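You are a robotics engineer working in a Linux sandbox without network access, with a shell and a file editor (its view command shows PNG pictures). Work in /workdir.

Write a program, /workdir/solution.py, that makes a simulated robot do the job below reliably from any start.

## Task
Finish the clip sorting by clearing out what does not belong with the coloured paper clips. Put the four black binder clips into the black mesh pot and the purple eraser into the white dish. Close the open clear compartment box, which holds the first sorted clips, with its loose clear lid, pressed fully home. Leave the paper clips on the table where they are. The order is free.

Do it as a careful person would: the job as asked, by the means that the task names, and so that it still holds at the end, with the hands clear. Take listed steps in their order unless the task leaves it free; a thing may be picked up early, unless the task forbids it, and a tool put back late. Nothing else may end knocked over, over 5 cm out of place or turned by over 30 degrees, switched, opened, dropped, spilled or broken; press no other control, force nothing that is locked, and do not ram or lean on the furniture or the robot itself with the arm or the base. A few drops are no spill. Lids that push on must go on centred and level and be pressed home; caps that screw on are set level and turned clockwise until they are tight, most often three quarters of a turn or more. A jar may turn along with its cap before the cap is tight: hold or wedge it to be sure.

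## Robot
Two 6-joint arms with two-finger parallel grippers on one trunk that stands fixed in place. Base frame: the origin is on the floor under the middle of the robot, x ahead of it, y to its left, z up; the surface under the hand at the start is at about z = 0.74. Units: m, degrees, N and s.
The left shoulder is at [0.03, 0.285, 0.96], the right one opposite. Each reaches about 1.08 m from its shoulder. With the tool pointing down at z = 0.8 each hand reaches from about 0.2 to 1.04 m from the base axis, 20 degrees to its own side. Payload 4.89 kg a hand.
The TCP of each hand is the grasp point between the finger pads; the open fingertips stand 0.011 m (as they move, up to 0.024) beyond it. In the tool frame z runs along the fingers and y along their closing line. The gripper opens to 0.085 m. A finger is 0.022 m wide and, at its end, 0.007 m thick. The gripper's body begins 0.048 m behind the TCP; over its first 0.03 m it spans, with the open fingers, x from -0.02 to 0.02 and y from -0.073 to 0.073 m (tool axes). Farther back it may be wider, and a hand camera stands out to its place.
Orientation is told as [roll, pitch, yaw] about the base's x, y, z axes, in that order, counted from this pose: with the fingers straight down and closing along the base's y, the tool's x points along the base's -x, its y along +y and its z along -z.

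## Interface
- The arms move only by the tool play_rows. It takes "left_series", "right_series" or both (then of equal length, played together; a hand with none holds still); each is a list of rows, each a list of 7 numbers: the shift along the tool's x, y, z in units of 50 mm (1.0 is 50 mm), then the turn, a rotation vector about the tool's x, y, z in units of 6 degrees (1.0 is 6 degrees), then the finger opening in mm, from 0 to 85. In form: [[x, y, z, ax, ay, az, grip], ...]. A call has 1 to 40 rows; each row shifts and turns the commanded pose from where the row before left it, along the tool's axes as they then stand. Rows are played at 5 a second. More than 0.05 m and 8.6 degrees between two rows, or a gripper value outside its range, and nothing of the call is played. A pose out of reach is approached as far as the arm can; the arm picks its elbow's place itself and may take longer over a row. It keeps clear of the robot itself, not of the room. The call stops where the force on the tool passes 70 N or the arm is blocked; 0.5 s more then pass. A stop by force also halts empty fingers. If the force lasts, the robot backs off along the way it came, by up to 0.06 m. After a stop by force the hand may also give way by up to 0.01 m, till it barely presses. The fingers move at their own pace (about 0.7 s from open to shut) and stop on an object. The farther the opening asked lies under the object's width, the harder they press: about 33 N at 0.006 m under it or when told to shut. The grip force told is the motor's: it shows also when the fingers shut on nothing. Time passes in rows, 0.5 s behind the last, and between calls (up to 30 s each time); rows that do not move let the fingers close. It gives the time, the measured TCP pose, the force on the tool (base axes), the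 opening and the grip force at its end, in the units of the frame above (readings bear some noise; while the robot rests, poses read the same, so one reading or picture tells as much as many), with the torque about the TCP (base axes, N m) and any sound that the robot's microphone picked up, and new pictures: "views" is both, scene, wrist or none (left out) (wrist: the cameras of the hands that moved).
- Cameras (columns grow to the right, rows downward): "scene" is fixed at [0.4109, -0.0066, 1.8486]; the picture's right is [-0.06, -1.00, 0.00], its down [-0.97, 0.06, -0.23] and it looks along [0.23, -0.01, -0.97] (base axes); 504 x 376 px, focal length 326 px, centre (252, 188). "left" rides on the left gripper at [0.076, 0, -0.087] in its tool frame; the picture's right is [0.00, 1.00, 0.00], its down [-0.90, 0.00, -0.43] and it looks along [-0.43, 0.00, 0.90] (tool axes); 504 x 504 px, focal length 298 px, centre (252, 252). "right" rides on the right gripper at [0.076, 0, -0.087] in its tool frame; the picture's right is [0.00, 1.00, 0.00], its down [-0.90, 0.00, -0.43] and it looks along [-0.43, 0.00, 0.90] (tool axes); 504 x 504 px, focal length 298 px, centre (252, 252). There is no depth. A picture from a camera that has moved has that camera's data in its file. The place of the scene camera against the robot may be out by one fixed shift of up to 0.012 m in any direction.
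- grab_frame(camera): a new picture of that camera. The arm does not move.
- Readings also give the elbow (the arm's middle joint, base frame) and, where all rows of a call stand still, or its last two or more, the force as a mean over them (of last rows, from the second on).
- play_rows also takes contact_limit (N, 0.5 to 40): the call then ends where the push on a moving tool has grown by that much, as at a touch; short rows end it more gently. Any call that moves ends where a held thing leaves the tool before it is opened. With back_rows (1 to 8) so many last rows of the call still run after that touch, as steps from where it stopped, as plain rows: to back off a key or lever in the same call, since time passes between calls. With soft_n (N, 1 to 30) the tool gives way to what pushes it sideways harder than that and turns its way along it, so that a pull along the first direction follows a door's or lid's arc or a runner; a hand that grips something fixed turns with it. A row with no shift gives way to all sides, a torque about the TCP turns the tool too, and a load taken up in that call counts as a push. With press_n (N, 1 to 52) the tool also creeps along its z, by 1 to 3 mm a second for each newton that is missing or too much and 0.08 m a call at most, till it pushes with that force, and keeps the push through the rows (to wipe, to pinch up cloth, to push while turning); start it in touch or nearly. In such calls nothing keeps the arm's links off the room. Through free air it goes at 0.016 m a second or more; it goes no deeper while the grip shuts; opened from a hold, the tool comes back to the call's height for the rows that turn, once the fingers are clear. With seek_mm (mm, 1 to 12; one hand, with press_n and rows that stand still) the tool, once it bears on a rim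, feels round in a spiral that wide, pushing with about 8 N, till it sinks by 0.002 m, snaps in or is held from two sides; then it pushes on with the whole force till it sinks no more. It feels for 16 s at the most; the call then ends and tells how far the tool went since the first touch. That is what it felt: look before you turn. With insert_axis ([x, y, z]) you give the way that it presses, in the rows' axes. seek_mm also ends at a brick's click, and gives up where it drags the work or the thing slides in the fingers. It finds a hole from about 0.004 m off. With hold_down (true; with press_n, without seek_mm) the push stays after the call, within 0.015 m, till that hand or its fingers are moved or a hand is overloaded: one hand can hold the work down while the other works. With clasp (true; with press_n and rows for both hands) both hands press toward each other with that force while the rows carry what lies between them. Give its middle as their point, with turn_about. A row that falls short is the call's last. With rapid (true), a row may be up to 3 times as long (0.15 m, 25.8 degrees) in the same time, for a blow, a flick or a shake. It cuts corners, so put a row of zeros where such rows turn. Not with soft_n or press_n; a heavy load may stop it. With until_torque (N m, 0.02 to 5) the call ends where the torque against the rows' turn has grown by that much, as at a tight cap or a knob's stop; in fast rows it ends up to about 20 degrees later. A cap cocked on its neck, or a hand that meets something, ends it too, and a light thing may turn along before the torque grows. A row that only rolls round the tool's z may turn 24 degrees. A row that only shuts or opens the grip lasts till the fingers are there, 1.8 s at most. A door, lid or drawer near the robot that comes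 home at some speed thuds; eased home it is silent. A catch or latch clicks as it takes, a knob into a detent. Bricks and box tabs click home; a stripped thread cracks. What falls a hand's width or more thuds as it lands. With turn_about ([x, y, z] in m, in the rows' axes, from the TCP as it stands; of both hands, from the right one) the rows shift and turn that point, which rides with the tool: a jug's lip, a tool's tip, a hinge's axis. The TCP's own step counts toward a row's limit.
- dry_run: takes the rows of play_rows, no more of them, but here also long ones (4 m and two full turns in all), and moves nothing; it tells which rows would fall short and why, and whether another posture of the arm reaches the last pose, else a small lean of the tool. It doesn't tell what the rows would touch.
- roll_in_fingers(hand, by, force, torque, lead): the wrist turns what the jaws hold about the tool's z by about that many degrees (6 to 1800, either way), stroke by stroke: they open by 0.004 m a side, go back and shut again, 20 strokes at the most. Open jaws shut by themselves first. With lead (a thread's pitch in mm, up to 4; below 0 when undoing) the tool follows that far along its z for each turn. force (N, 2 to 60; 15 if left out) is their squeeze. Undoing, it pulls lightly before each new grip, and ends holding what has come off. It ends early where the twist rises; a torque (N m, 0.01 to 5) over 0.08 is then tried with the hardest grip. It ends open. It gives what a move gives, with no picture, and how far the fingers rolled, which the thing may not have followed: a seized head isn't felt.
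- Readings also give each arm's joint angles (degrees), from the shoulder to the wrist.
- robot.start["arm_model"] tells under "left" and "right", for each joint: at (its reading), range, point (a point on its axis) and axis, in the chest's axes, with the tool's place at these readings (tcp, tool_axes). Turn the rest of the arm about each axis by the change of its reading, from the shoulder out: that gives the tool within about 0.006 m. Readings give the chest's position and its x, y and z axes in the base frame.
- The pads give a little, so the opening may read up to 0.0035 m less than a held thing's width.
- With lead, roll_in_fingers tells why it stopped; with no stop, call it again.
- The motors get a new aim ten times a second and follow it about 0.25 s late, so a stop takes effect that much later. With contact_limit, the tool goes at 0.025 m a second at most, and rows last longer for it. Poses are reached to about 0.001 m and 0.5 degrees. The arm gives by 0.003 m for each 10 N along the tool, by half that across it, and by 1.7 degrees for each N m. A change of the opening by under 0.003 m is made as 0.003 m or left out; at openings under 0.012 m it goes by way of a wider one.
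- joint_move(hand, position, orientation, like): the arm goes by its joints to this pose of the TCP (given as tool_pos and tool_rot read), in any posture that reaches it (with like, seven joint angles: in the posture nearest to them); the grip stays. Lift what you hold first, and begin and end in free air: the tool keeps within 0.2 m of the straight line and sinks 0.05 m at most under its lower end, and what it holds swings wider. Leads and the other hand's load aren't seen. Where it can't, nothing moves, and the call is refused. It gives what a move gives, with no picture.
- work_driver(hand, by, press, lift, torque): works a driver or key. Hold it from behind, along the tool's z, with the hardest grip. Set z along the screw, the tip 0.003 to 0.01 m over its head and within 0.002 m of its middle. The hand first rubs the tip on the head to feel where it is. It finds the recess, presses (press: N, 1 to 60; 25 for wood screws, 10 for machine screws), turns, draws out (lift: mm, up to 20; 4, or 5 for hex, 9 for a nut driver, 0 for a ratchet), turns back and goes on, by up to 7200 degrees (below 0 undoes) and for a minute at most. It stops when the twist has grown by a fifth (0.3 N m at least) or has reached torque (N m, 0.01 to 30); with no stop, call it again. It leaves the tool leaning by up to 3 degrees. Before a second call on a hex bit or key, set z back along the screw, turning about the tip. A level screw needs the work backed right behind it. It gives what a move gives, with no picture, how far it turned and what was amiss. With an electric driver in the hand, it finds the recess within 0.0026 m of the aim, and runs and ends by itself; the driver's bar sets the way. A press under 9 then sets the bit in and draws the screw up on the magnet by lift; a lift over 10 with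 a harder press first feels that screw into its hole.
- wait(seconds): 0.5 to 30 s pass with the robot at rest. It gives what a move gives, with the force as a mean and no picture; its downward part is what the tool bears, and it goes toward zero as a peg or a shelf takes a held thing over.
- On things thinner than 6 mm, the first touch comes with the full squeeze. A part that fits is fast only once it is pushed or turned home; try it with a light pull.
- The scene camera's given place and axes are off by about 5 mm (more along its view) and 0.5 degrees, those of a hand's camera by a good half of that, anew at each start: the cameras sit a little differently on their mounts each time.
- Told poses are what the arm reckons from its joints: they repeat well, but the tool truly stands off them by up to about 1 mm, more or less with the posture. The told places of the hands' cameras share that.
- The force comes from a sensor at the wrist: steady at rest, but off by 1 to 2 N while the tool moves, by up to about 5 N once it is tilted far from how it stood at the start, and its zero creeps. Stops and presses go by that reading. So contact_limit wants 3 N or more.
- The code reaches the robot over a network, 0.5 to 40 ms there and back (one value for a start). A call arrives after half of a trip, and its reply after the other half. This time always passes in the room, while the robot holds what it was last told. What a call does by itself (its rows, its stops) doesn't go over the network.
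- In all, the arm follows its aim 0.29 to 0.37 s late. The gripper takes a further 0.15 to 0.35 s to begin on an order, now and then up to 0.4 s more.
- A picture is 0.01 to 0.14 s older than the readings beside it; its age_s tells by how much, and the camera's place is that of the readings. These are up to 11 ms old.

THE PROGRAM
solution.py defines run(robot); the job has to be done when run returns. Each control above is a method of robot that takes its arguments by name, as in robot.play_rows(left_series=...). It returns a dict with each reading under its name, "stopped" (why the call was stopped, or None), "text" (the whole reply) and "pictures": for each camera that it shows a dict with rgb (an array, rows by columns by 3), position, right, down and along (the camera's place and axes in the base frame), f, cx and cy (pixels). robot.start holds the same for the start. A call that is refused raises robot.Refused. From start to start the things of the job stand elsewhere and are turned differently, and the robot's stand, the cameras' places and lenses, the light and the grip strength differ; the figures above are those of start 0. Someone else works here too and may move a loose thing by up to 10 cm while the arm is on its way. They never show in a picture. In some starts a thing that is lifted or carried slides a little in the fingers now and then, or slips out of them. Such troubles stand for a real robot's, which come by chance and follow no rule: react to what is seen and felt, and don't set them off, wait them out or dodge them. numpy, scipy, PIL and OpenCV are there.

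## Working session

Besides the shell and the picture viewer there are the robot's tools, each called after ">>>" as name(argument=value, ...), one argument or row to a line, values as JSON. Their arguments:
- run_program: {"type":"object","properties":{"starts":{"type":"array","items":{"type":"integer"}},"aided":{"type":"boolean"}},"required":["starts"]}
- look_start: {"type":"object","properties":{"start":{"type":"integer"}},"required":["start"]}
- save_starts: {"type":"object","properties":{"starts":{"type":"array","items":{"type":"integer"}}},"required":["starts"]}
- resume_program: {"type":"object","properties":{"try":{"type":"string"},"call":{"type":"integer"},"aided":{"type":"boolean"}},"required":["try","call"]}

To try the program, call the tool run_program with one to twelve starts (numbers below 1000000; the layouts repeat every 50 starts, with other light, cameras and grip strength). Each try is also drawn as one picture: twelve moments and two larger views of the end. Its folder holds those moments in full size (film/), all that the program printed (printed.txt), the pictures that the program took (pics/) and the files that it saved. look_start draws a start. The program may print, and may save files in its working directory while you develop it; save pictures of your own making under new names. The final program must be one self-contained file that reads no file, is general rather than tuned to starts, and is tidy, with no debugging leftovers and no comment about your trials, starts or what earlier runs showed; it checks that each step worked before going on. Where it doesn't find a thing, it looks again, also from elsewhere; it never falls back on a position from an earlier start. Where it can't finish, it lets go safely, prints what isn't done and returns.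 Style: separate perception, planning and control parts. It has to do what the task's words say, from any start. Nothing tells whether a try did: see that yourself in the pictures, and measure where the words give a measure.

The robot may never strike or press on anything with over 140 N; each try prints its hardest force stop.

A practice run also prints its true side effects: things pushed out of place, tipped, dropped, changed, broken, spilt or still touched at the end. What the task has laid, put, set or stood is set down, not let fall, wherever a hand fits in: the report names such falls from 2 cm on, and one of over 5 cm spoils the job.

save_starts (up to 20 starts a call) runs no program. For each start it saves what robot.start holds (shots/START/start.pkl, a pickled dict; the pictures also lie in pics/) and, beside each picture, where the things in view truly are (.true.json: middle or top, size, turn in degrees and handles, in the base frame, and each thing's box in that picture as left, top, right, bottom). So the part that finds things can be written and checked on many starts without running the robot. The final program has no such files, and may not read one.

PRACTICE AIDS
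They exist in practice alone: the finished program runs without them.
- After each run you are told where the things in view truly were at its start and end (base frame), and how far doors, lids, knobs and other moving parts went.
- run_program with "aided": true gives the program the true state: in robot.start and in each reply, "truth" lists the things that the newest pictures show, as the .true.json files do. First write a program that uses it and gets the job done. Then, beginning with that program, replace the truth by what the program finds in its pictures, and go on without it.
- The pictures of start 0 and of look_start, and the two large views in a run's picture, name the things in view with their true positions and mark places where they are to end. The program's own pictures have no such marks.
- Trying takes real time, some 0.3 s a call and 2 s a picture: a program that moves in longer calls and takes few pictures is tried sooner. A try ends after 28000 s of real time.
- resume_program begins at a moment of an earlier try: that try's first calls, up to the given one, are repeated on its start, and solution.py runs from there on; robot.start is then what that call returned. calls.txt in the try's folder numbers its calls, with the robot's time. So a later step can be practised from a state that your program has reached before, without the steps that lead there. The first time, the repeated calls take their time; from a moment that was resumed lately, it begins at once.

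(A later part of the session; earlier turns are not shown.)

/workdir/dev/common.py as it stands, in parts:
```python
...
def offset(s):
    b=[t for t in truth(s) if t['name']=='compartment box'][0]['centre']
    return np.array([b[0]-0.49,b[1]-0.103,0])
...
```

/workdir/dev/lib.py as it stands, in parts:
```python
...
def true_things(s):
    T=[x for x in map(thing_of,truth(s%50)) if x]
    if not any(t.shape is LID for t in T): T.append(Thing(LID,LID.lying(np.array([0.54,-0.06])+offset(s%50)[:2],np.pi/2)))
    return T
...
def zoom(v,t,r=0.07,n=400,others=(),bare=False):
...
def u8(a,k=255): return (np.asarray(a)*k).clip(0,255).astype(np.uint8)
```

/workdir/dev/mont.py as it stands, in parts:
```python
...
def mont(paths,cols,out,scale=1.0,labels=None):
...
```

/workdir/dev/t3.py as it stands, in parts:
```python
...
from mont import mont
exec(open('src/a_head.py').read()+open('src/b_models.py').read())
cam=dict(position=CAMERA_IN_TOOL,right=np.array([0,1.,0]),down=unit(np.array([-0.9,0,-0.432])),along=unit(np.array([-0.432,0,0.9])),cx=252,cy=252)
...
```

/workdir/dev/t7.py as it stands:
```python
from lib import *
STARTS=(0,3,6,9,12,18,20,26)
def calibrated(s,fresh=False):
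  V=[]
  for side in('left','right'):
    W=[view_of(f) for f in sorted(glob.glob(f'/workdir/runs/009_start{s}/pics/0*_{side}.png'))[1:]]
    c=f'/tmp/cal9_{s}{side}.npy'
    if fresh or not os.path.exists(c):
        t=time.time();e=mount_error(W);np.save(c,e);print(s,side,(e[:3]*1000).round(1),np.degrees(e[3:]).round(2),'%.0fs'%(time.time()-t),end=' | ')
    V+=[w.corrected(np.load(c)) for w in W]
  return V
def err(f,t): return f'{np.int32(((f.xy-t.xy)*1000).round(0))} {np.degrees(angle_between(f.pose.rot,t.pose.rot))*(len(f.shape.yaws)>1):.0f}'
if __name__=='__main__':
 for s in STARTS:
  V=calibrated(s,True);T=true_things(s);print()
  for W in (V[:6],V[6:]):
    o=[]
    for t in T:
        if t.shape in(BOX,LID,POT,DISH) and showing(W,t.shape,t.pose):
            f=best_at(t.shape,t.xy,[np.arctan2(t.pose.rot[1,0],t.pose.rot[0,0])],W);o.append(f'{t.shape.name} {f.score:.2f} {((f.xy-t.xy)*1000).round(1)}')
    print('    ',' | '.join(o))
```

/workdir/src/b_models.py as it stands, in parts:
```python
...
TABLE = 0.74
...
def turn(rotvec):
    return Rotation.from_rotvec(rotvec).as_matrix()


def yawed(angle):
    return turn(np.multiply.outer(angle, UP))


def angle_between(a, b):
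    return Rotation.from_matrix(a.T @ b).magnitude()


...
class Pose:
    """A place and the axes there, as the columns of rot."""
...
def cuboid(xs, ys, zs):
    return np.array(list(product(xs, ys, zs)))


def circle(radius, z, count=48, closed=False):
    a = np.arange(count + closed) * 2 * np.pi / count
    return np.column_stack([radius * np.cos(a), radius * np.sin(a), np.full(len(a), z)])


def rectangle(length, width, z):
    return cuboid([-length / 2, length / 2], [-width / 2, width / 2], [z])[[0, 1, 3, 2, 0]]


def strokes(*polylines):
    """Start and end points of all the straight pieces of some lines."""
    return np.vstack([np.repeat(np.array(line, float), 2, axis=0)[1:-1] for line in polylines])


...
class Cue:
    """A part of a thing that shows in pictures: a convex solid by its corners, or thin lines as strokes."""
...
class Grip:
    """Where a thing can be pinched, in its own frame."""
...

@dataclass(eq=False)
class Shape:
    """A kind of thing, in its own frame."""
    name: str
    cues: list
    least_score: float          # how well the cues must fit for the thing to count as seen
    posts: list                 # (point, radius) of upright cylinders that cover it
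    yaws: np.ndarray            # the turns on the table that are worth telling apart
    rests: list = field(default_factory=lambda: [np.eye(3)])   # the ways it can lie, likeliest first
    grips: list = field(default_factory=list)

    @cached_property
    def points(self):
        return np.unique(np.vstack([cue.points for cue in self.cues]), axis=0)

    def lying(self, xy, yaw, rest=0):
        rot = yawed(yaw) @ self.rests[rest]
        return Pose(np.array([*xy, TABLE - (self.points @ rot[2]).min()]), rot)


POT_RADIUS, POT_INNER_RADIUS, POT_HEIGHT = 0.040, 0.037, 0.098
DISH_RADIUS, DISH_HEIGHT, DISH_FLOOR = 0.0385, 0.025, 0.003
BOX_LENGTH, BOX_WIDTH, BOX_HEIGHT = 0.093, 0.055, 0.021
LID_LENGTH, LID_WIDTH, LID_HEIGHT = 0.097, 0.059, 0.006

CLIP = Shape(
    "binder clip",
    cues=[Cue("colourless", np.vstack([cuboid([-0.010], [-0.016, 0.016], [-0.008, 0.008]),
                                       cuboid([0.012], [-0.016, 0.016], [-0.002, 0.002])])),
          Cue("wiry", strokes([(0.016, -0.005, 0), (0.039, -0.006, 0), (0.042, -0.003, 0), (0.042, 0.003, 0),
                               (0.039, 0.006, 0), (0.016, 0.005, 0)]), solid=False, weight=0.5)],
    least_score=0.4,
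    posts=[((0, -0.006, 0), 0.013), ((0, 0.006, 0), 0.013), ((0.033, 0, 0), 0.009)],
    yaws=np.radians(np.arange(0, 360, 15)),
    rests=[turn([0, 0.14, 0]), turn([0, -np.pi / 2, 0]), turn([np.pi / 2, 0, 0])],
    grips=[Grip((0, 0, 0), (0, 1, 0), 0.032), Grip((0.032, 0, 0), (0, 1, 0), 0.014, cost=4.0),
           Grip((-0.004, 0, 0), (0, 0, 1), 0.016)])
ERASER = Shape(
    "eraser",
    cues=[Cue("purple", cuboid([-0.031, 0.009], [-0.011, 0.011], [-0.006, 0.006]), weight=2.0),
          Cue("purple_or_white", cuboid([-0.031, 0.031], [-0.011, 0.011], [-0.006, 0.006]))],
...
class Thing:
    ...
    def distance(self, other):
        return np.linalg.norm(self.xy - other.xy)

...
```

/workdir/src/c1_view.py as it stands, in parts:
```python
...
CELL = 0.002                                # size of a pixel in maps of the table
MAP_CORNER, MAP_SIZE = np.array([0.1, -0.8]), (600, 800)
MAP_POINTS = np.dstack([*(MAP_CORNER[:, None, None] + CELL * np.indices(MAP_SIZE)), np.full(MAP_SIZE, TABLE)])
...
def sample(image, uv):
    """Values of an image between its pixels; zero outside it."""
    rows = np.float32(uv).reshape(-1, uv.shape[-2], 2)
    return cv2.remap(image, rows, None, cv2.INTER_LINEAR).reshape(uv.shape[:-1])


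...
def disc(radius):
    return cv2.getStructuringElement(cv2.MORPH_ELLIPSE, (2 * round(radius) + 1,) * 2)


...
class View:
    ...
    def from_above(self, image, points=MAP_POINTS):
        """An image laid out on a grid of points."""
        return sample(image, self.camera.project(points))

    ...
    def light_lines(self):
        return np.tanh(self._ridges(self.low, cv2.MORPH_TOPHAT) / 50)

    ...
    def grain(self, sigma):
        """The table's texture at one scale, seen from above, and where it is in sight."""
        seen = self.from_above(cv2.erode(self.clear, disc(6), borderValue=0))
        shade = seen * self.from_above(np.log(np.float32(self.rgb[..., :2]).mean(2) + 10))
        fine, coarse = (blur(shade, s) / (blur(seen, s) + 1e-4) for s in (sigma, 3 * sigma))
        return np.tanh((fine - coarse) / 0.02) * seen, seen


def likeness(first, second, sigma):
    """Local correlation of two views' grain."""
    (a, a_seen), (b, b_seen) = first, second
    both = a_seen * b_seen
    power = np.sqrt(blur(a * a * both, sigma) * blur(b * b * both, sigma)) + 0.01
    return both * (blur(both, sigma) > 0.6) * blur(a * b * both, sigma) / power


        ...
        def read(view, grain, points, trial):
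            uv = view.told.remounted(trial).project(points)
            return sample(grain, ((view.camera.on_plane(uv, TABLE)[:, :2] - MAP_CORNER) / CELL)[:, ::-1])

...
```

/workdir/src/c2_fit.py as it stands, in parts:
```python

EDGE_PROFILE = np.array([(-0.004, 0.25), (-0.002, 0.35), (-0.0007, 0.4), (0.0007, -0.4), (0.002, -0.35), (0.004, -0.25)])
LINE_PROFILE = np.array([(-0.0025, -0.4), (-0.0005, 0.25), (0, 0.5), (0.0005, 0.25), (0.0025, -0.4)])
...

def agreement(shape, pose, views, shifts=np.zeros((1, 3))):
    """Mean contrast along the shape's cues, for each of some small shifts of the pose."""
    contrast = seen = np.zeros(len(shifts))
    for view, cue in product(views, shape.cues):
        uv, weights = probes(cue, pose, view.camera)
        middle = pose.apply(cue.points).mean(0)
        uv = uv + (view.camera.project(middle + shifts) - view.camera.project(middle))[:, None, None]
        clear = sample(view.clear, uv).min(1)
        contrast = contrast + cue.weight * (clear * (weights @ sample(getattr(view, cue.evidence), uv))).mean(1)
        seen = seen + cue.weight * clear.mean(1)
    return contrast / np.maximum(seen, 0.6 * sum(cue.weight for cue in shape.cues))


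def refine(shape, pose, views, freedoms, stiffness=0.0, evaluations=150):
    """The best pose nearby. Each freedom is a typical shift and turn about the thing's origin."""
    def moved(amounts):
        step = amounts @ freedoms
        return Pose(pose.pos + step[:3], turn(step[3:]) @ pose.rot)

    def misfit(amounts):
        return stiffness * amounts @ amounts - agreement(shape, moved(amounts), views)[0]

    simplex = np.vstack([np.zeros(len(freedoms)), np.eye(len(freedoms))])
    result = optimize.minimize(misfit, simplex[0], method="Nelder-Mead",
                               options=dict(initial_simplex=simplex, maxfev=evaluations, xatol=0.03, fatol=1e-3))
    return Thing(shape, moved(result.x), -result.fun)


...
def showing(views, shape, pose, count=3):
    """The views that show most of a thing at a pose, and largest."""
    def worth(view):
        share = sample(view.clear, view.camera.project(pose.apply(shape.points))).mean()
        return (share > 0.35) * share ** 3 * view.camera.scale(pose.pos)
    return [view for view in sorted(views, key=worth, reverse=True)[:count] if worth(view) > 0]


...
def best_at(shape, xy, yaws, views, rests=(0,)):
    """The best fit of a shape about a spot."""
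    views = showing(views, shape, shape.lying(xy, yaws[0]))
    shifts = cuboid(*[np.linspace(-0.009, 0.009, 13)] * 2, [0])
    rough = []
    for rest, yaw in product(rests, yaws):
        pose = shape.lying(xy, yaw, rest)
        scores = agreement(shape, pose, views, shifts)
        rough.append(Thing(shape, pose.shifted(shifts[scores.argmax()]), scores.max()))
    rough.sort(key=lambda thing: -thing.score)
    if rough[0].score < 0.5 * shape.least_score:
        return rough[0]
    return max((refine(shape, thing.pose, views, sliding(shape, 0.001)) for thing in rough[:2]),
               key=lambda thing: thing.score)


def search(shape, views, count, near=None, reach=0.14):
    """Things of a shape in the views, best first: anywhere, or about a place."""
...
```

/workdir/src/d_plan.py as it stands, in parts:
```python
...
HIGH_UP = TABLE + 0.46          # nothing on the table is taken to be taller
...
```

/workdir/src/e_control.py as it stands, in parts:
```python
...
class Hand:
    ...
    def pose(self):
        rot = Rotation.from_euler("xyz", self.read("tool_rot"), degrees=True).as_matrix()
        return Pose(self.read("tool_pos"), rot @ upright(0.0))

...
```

```bash
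cd /workdir; python3 - <<'E'
s=open('src/b_models.py').read()
a=s.index('@dataclass(eq=False)\nclass Shape');b=s.index('@dataclass(eq=False)\nclass Thing')
s=s[:a]+'''@dataclass(eq=False)
class Shape:
    """A kind of thing, in its own frame."""
    name: str
    points: np.ndarray          # corners that span it
    cues: list
    posts: list                 # (point, radius) of upright cylinders that cover it
    yaws: np.ndarray            # the turns on the table that are worth telling apart
    rests: list = field(default_factory=lambda: [np.eye(3)])   # the ways it can lie, likeliest first
    grips: list = field(default_factory=list)

    def lying(self, xy, yaw, rest=0):
        rot = yawed(yaw) @ self.rests[rest]
        return Pose(np.array([*xy, TABLE - (self.points @ rot[2]).min()]), rot)


POT_RADIUS, POT_INNER_RADIUS, POT_HEIGHT = 0.040, 0.037, 0.098
DISH_RADIUS, DISH_HEIGHT, DISH_FLOOR = 0.039, 0.025, 0.003
BOX_LENGTH, BOX_WIDTH, BOX_HEIGHT = 0.093, 0.055, 0.021
LID_LENGTH, LID_WIDTH, LID_HEIGHT = 0.097, 0.059, 0.006
LID_HOME = 0.017                # height of the underside of a lid that is pressed home
CLIP_COUNT = 4

CLIP_BODY = np.vstack([cuboid([-0.009], [-0.016, 0.016], [-0.008, 0.008]),
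                       cuboid([0.011], [-0.016, 0.016], [-0.003, 0.003])])
CLIP_HANDLES = strokes([(0.018, -0.0055, 0), (0.038, -0.006, 0), (0.041, -0.003, 0),
                        (0.041, 0.003, 0), (0.038, 0.006, 0), (0.018, 0.0055, 0)])
CLIP = Shape(
    "binder clip", np.vstack([CLIP_BODY, cuboid([0.042], [-0.006, 0.006], [-0.001, 0.001])]),
    cues=[Cue("colourless", CLIP_BODY), Cue("black", CLIP_BODY, weight=0.5),
          Cue("wiry", CLIP_HANDLES, solid=False, weight=0.7)],
    posts=[((0, -0.006, 0), 0.013), ((0, 0.006, 0), 0.013), ((0.033, 0, 0), 0.009)],
    yaws=np.radians(np.arange(0, 360, 15)),
    rests=[turn([0, 0.14, 0]), turn([0, -np.pi / 2, 0]), turn([np.pi / 2, 0, 0])],
    grips=[Grip((0.002, 0, 0), (0, 1, 0), 0.032), Grip((0.032, 0, 0), (0, 1, 0), 0.014, cost=4.0),
           Grip((-0.004, 0, 0), (0, 0, 1), 0.016)])
ERASER = Shape(
    "eraser", cuboid([-0.031, 0.031], [-0.011, 0.011], [-0.006, 0.006]),
    cues=[Cue("purple", cuboid([-0.029, 0.006], [-0.0105, 0.0105], [-0.006, 0.006])),
          Cue("purple_or_white", cuboid([-0.029, 0.031], [-0.0105, 0.0105], [-0.006, 0.006]))],
    posts=[((x, 0, 0), 0.014) for x in (-0.02, 0, 0.02)],
    yaws=CLIP.yaws,
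    rests=[np.eye(3), turn([np.pi / 2, 0, 0])],
    grips=[Grip((0, 0, 0), (0, 1, 0), 0.022), Grip((0, 0, 0), (0, 0, 1), 0.012),
           Grip((-0.01, 0, 0), (0, 1, 0), 0.022, cost=0.4), Grip((0.01, 0, 0), (0, 1, 0), 0.022, cost=0.4),
           Grip((0, 0, 0), (1, 0, 0), 0.062, cost=1.0)])
POT = Shape(
    "pot", np.vstack([circle(POT_RADIUS, 0, 12), circle(POT_RADIUS, POT_HEIGHT, 12)]),
    cues=[Cue("colourless", strokes(circle(0.039, POT_HEIGHT - 0.002, closed=True)), solid=False, coarseness=2.0),
          Cue("black", circle(0.041, 0.005), weight=0.5)],
    posts=[((0, 0, 0), POT_RADIUS)], yaws=np.zeros(1))
DISH = Shape(
    "dish", np.vstack([circle(0.022, 0, 12), circle(DISH_RADIUS, DISH_HEIGHT, 12)]),
    cues=[Cue("white", np.vstack([circle(0.021, 0), circle(0.04, DISH_HEIGHT - 0.0015)]))],
    posts=[((0, 0, 0), DISH_RADIUS)], yaws=np.zeros(1))
BOX = Shape(
    "box", np.vstack([rectangle(BOX_LENGTH, BOX_WIDTH, z)[:4] for z in (0, BOX_HEIGHT)]),
    cues=[Cue("light_lines", strokes(rectangle(0.0915, 0.0538, 0.02)), solid=False),
          Cue("light_lines", np.vstack([cuboid([-0.044, 0.044], [0], [0.02]),
                                        cuboid([-0.0153, 0.0153], [-0.025, 0.025], [0.02])]), solid=False),
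          Cue("light_lines", strokes(rectangle(0.09, 0.052, 0.001)), solid=False, weight=0.5)],
    posts=[((x, y, 0), 0.018) for x in (-0.032, 0, 0.032) for y in (-0.013, 0.013)],
    yaws=np.radians(np.arange(0, 180, 4)))
LID = Shape(
    "lid", np.vstack([rectangle(LID_LENGTH, LID_WIDTH, z)[:4] for z in (0, LID_HEIGHT)]),
    cues=[Cue("light_lines", strokes(rectangle(0.0948, 0.0572, z)), solid=False) for z in (0.005, 0.001)],
    posts=BOX.posts, yaws=BOX.yaws,
    grips=[Grip((x, 0, LID_HEIGHT / 2), (0, 1, 0), LID_WIDTH, cost=100 * abs(x)) for x in (0, -0.02, 0.02)])


'''+s[b:]
open('src/b_models.py','w').write(s)
s=open('src/c1_view.py').read()
s=s.replace("cv2.MORPH_TOPHAT) / 50)","cv2.MORPH_TOPHAT) / 35)")
open('src/c1_view.py','w').write(s)
s=open('src/c2_fit.py').read()
s=s.replace('''def agreement(shape, pose, views, shifts=np.zeros((1, 3))):
    """Mean contrast along the shape's cues, for each of some small shifts of the pose."""''','''def agreement(shape, pose, views, shifts=np.zeros((1, 3)), enough=0.3):
    """How much of the shape's cues shows with enough contrast, for each of some small shifts of the pose."""''')
s=s.replace('''        contrast = contrast + cue.weight * (clear * (weights @ sample(getattr(view, cue.evidence), uv))).mean(1)
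''','''        shown = np.tanh(weights @ sample(getattr(view, cue.evidence), uv) / enough)
        contrast = contrast + cue.weight * (clear * shown).mean(1)
''')
s=s.replace("agreement(shape, moved(amounts), views)[0]","agreement(shape, moved(amounts), views, enough=1.0)[0]")
s=s.replace("    return Thing(shape, moved(result.x), -result.fun)","    return Thing(shape, moved(result.x), agreement(shape, moved(result.x), views)[0])")
s=s.replace("0.5 * shape.least_score","0.6 * LEAST_SCORE").replace("EDGE_PROFILE = np","LEAST_SCORE = 0.5                           # the agreement from which a thing counts as seen\nEDGE_PROFILE = np")
open('src/c2_fit.py','w').write(s)
E
cd dev; cat > t11.py <<'E'
from t7 import *
for s in STARTS:
  V=calibrated(s);T=true_things(s);o=[];t0=time.time()
  for sh,n in((POT,3),(DISH,3),(ERASER,3),(BOX,8),(LID,12),(CLIP,14)):
    F=search(sh,V,n);tr=[];fa=[]
    for f in F:
        t=min((t for t in T if t.shape is sh),key=f.distance)
        if f.distance(t)<0.006: tr.append(f'{f.score:.2f}'+('!' if sh is CLIP and angle_between(f.pose.rot,t.pose.rot)>0.15 else ''))
        elif f.distance(t)>0.05 and not fa: fa.append(f'{f.score:.2f}@{(f.xy-offset(s)[:2]).round(2)}')
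    o.append(f"{sh.name[:4]} {','.join(tr)} / {','.join(fa)}")
  print(s,' | '.join(o),'%.0fs'%(time.time()-t0))
E
python3 t11.py
```

```text
0 pot 0.89 / 0.27@[0.37 0.38] | dish 0.99 / 0.46@[ 0.78 -0.27] | eras 0.92 / 0.26@[0.92 0.36] | box 0.89 / 0.32@[0.92 0.34] | lid 0.84 / 0.39@[0.76 0.49] | bind 0.91,0.90,0.89,0.85 / 0.57@[0.97 0.35] 23s
3 pot 0.88 / 0.29@[ 1.   -0.27] | dish 0.99 / 0.45@[ 0.78 -0.3 ] | eras 0.97 / 0.24@[0.92 0.36] | box 0.78 / 0.29@[0.91 0.34] | lid 0.78 / 0.41@[0.74 0.49] | bind 0.89,0.85,0.82,0.77 / 0.59@[0.93 0.05] 24s
6 pot 0.91 / 0.37@[ 0.74 -0.25] | dish 0.93 / 0.43@[ 0.78 -0.27] | eras 0.94 / 0.27@[0.93 0.35] | box 0.89 / 0.37@[0.49 0.04] | lid 0.85 / 0.45@[0.49 0.1 ] | bind 0.90,0.90,0.88,0.84 / 0.69@[ 1.33 -0.  ] 23s
9 pot 0.78 / 0.46@[1.17 0.12] | dish 0.99 / 0.48@[ 0.78 -0.3 ] | eras 0.99 / 0.47@[ 0.78 -0.71] | box 0.85 / 0.32@[0.91 0.34] | lid 0.92 / 0.43@[0.73 0.49] | bind 0.91,0.90,0.89,0.85 / 0.60@[0.91 0.1 ] 23s
12 pot 0.90 / 0.37@[ 0.74 -0.25] | dish 1.00 / 0.67@[ 0.77 -0.72] | eras 0.95 / 0.27@[ 0.78 -0.73] | box 0.87 /  | lid 0.85 / 0.46@[0.49 0.1 ] | bind 0.93,0.92,0.91,0.82 / 0.68@[ 1.33 -0.  ] 23s
18 pot 0.54 / 0.27@[ 0.74 -0.26] | dish 0.95 / 0.47@[ 0.78 -0.3 ] | eras 0.94 / 0.19@[0.93 0.36] | box 0.83 / 0.34@[0.49 0.04] | lid 0.94 / 0.41@[0.93 0.38] | bind 0.94,0.92,0.86,0.82 / 0.69@[ 1.33 -0.  ] 24s
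20 pot 0.89 / 0.41@[ 0.32 -0.15] | dish 0.98 / 0.42@[ 0.78 -0.27] | eras 0.95 / 0.26@[0.93 0.35] | box 0.91 / 0.37@[0.49 0.04] | lid 0.85 / 0.39@[0.75 0.55] | bind 0.92,0.88,0.86,0.86 / 0.59@[0.71 0.7 ] 21s
26 pot 0.91 / 0.38@[1.18 0.13] | dish 0.99 / 0.45@[ 0.78 -0.27] | eras 0.89 / 0.29@[0.73 0.68] | box 0.84 /  | lid 0.88 / 0.39@[0.75 0.56] | bind 0.87,0.83,0.78,0.69 / 0.74@[0.71 0.71] 22s
```

```bash
cd /workdir/dev; cat > t12.py <<'E'
from t7 import *
ims=[];lab=[]
for s,sh,r in((18,POT,0.11),(9,POT,0.11),(26,CLIP,0.06),(3,CLIP,0.06)):
  V=calibrated(s);T=true_things(s)
  F=[best_at(sh,t.xy,sh.yaws,V) for t in T if t.shape is sh];f=min(F,key=lambda f:f.score)
  for v in showing(V,sh,f.pose): ims.append(zoom(v,f,r,300));lab.append('%d %.2f'%(s,agreement(sh,f.pose,[v])[0]))
mont(ims,6,'/workdir/view/h.png',1,lab)
E
python3 t12.py
```

```text
(no output)
```

View /workdir/view/h.png

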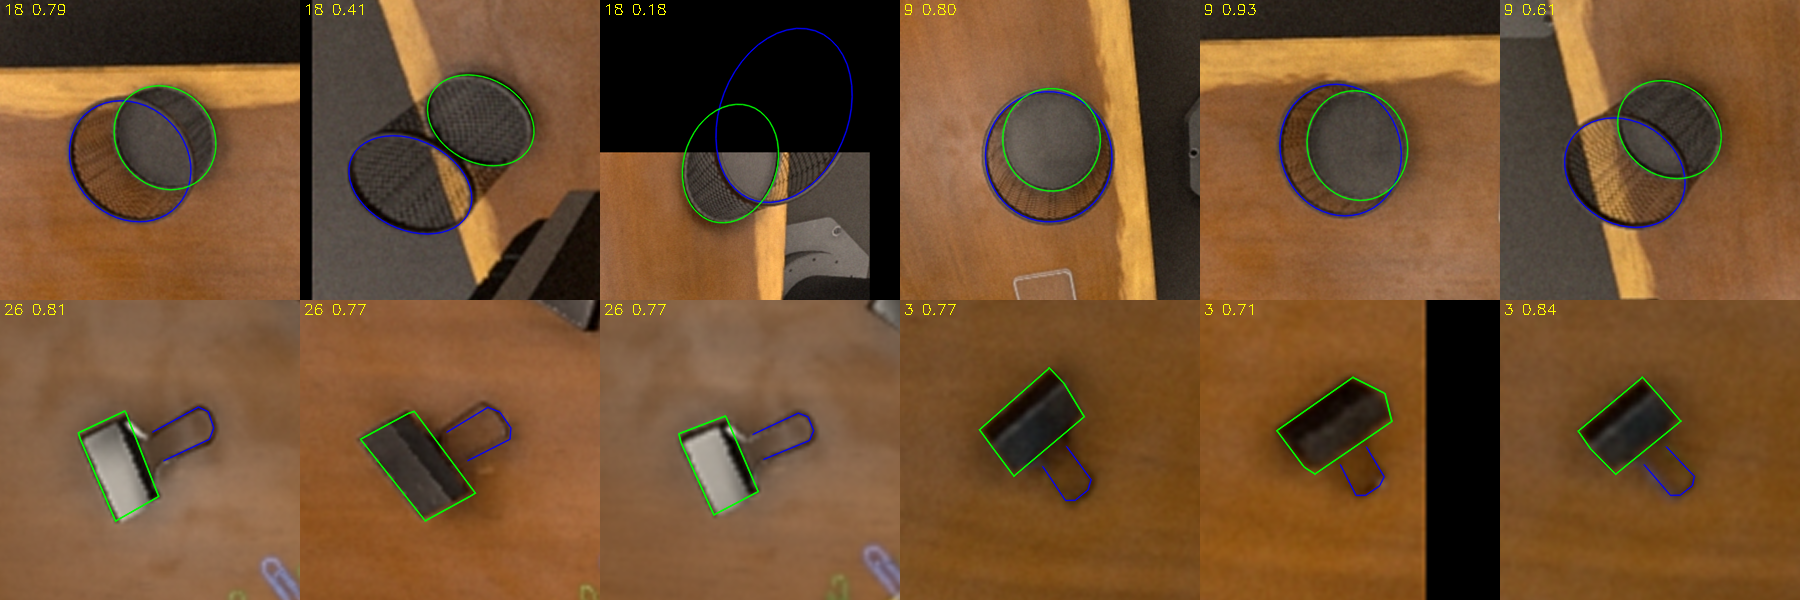

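```bash
cd /workdir; cat > src/c3_table.py <<'E'


ROOM_CELL = 5 * CELL


@dataclass
class TableMap:
    """What a survey tells of the table, on a grid of ROOM_CELL."""
    tops: np.ndarray            # height above which each cell is known to be free
    top_seen: np.ndarray        # whether the table's own top was seen there
    bare: np.ndarray            # distance to the nearest thing, or to the table's edge

    @staticmethod
    def cells(points):
        """Grid coordinates of points, one array for each axis."""
        return np.moveaxis((points - [*MAP_CORNER, TABLE][:points.shape[-1]]) / ROOM_CELL, -1, 0)

    def bare_around(self, points):
        return ndimage.map_coordinates(self.bare, self.cells(points[..., :2]), order=1)


def map_table(surveys):
    """Where two views agree on the grain, the table's top is seen, and both lines of sight to it are free."""
    points = MAP_POINTS[::5, ::5]
    tops = np.full(points.shape[:2], np.inf)
    top_seen, plain, sightings = np.zeros((3, *tops.shape))
    shares = np.linspace(0, 1, 80)[:, None, None]
    for views in surveys:
        grains = [view.grain(1.0) for view in views]
        agreed = np.zeros((len(views), *tops.shape), bool)
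        for i, j in combinations(range(len(views)), 2):
            if np.linalg.norm(views[i].camera.pose.pos - views[j].camera.pose.pos) > 0.1:
                agreed[[i, j]] |= ndimage.binary_opening(likeness(grains[i], grains[j], 7)[::5, ::5] > 0.5, iterations=2)
        for view, (_, seen), sure in zip(views, grains, agreed):
            rays = (points[sure] * (1 - shares) + view.camera.pose.pos * shares).reshape(-1, 3)
            np.minimum.at(tops, tuple(np.int32(TableMap.cells(rays[:, :2]).round())), rays[:, 2] - TABLE)
            marks = np.maximum.reduce([view.colourless, view.white, view.purple, view.light_lines])
            plain += (seen * (cv2.dilate(view.from_above(marks), disc(2)) < 0.6))[::5, ::5]
            sightings += seen[::5, ::5]
            top_seen += sure
    top_seen = ndimage.binary_fill_holes(ndimage.binary_closing(top_seen > 0, iterations=2))
    bare = ndimage.distance_transform_edt(top_seen & (plain > 0.5 * sightings)) * ROOM_CELL
    return TableMap(np.minimum(tops, HIGH_UP - TABLE), top_seen, bare)
E
cd dev; cat > t13.py <<'E'
from t7 import *
ims=[]
for s in STARTS:
  V=calibrated(s);t0=time.time();M=map_table([V[:6],V[6:]]);off=offset(s)
  a=cv2.applyColorMap(u8(M.tops/0.46),cv2.COLORMAP_TURBO);b=np.dstack([u8(M.bare/0.08),u8(M.bare>0,120),u8(M.top_seen,120)])
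  for im in (a,b):
    im=cv2.resize(im,None,fx=3,fy=3,interpolation=cv2.INTER_NEAREST)
    for l in (((0.73,0.405),(0.96,0.365)),((0.959,0.34),(1.287,0.265)),((0.83,-0.518),(1.24,-0.518)),((0.83,-0.518),(0.83,-0.76))):
        c=TableMap.cells(np.array(l)+off[:2]).T[:,::-1]*3+1;cv2.polylines(im,[np.int32(c)],False,(255,255,255),1)
    ims.append(im[::-1,::-1][:330].copy())
print(time.time()-t0)
mont(ims,4,'/workdir/view/h.png',1)
E
python3 t13.py
```

```text
1.8114924430847168
```

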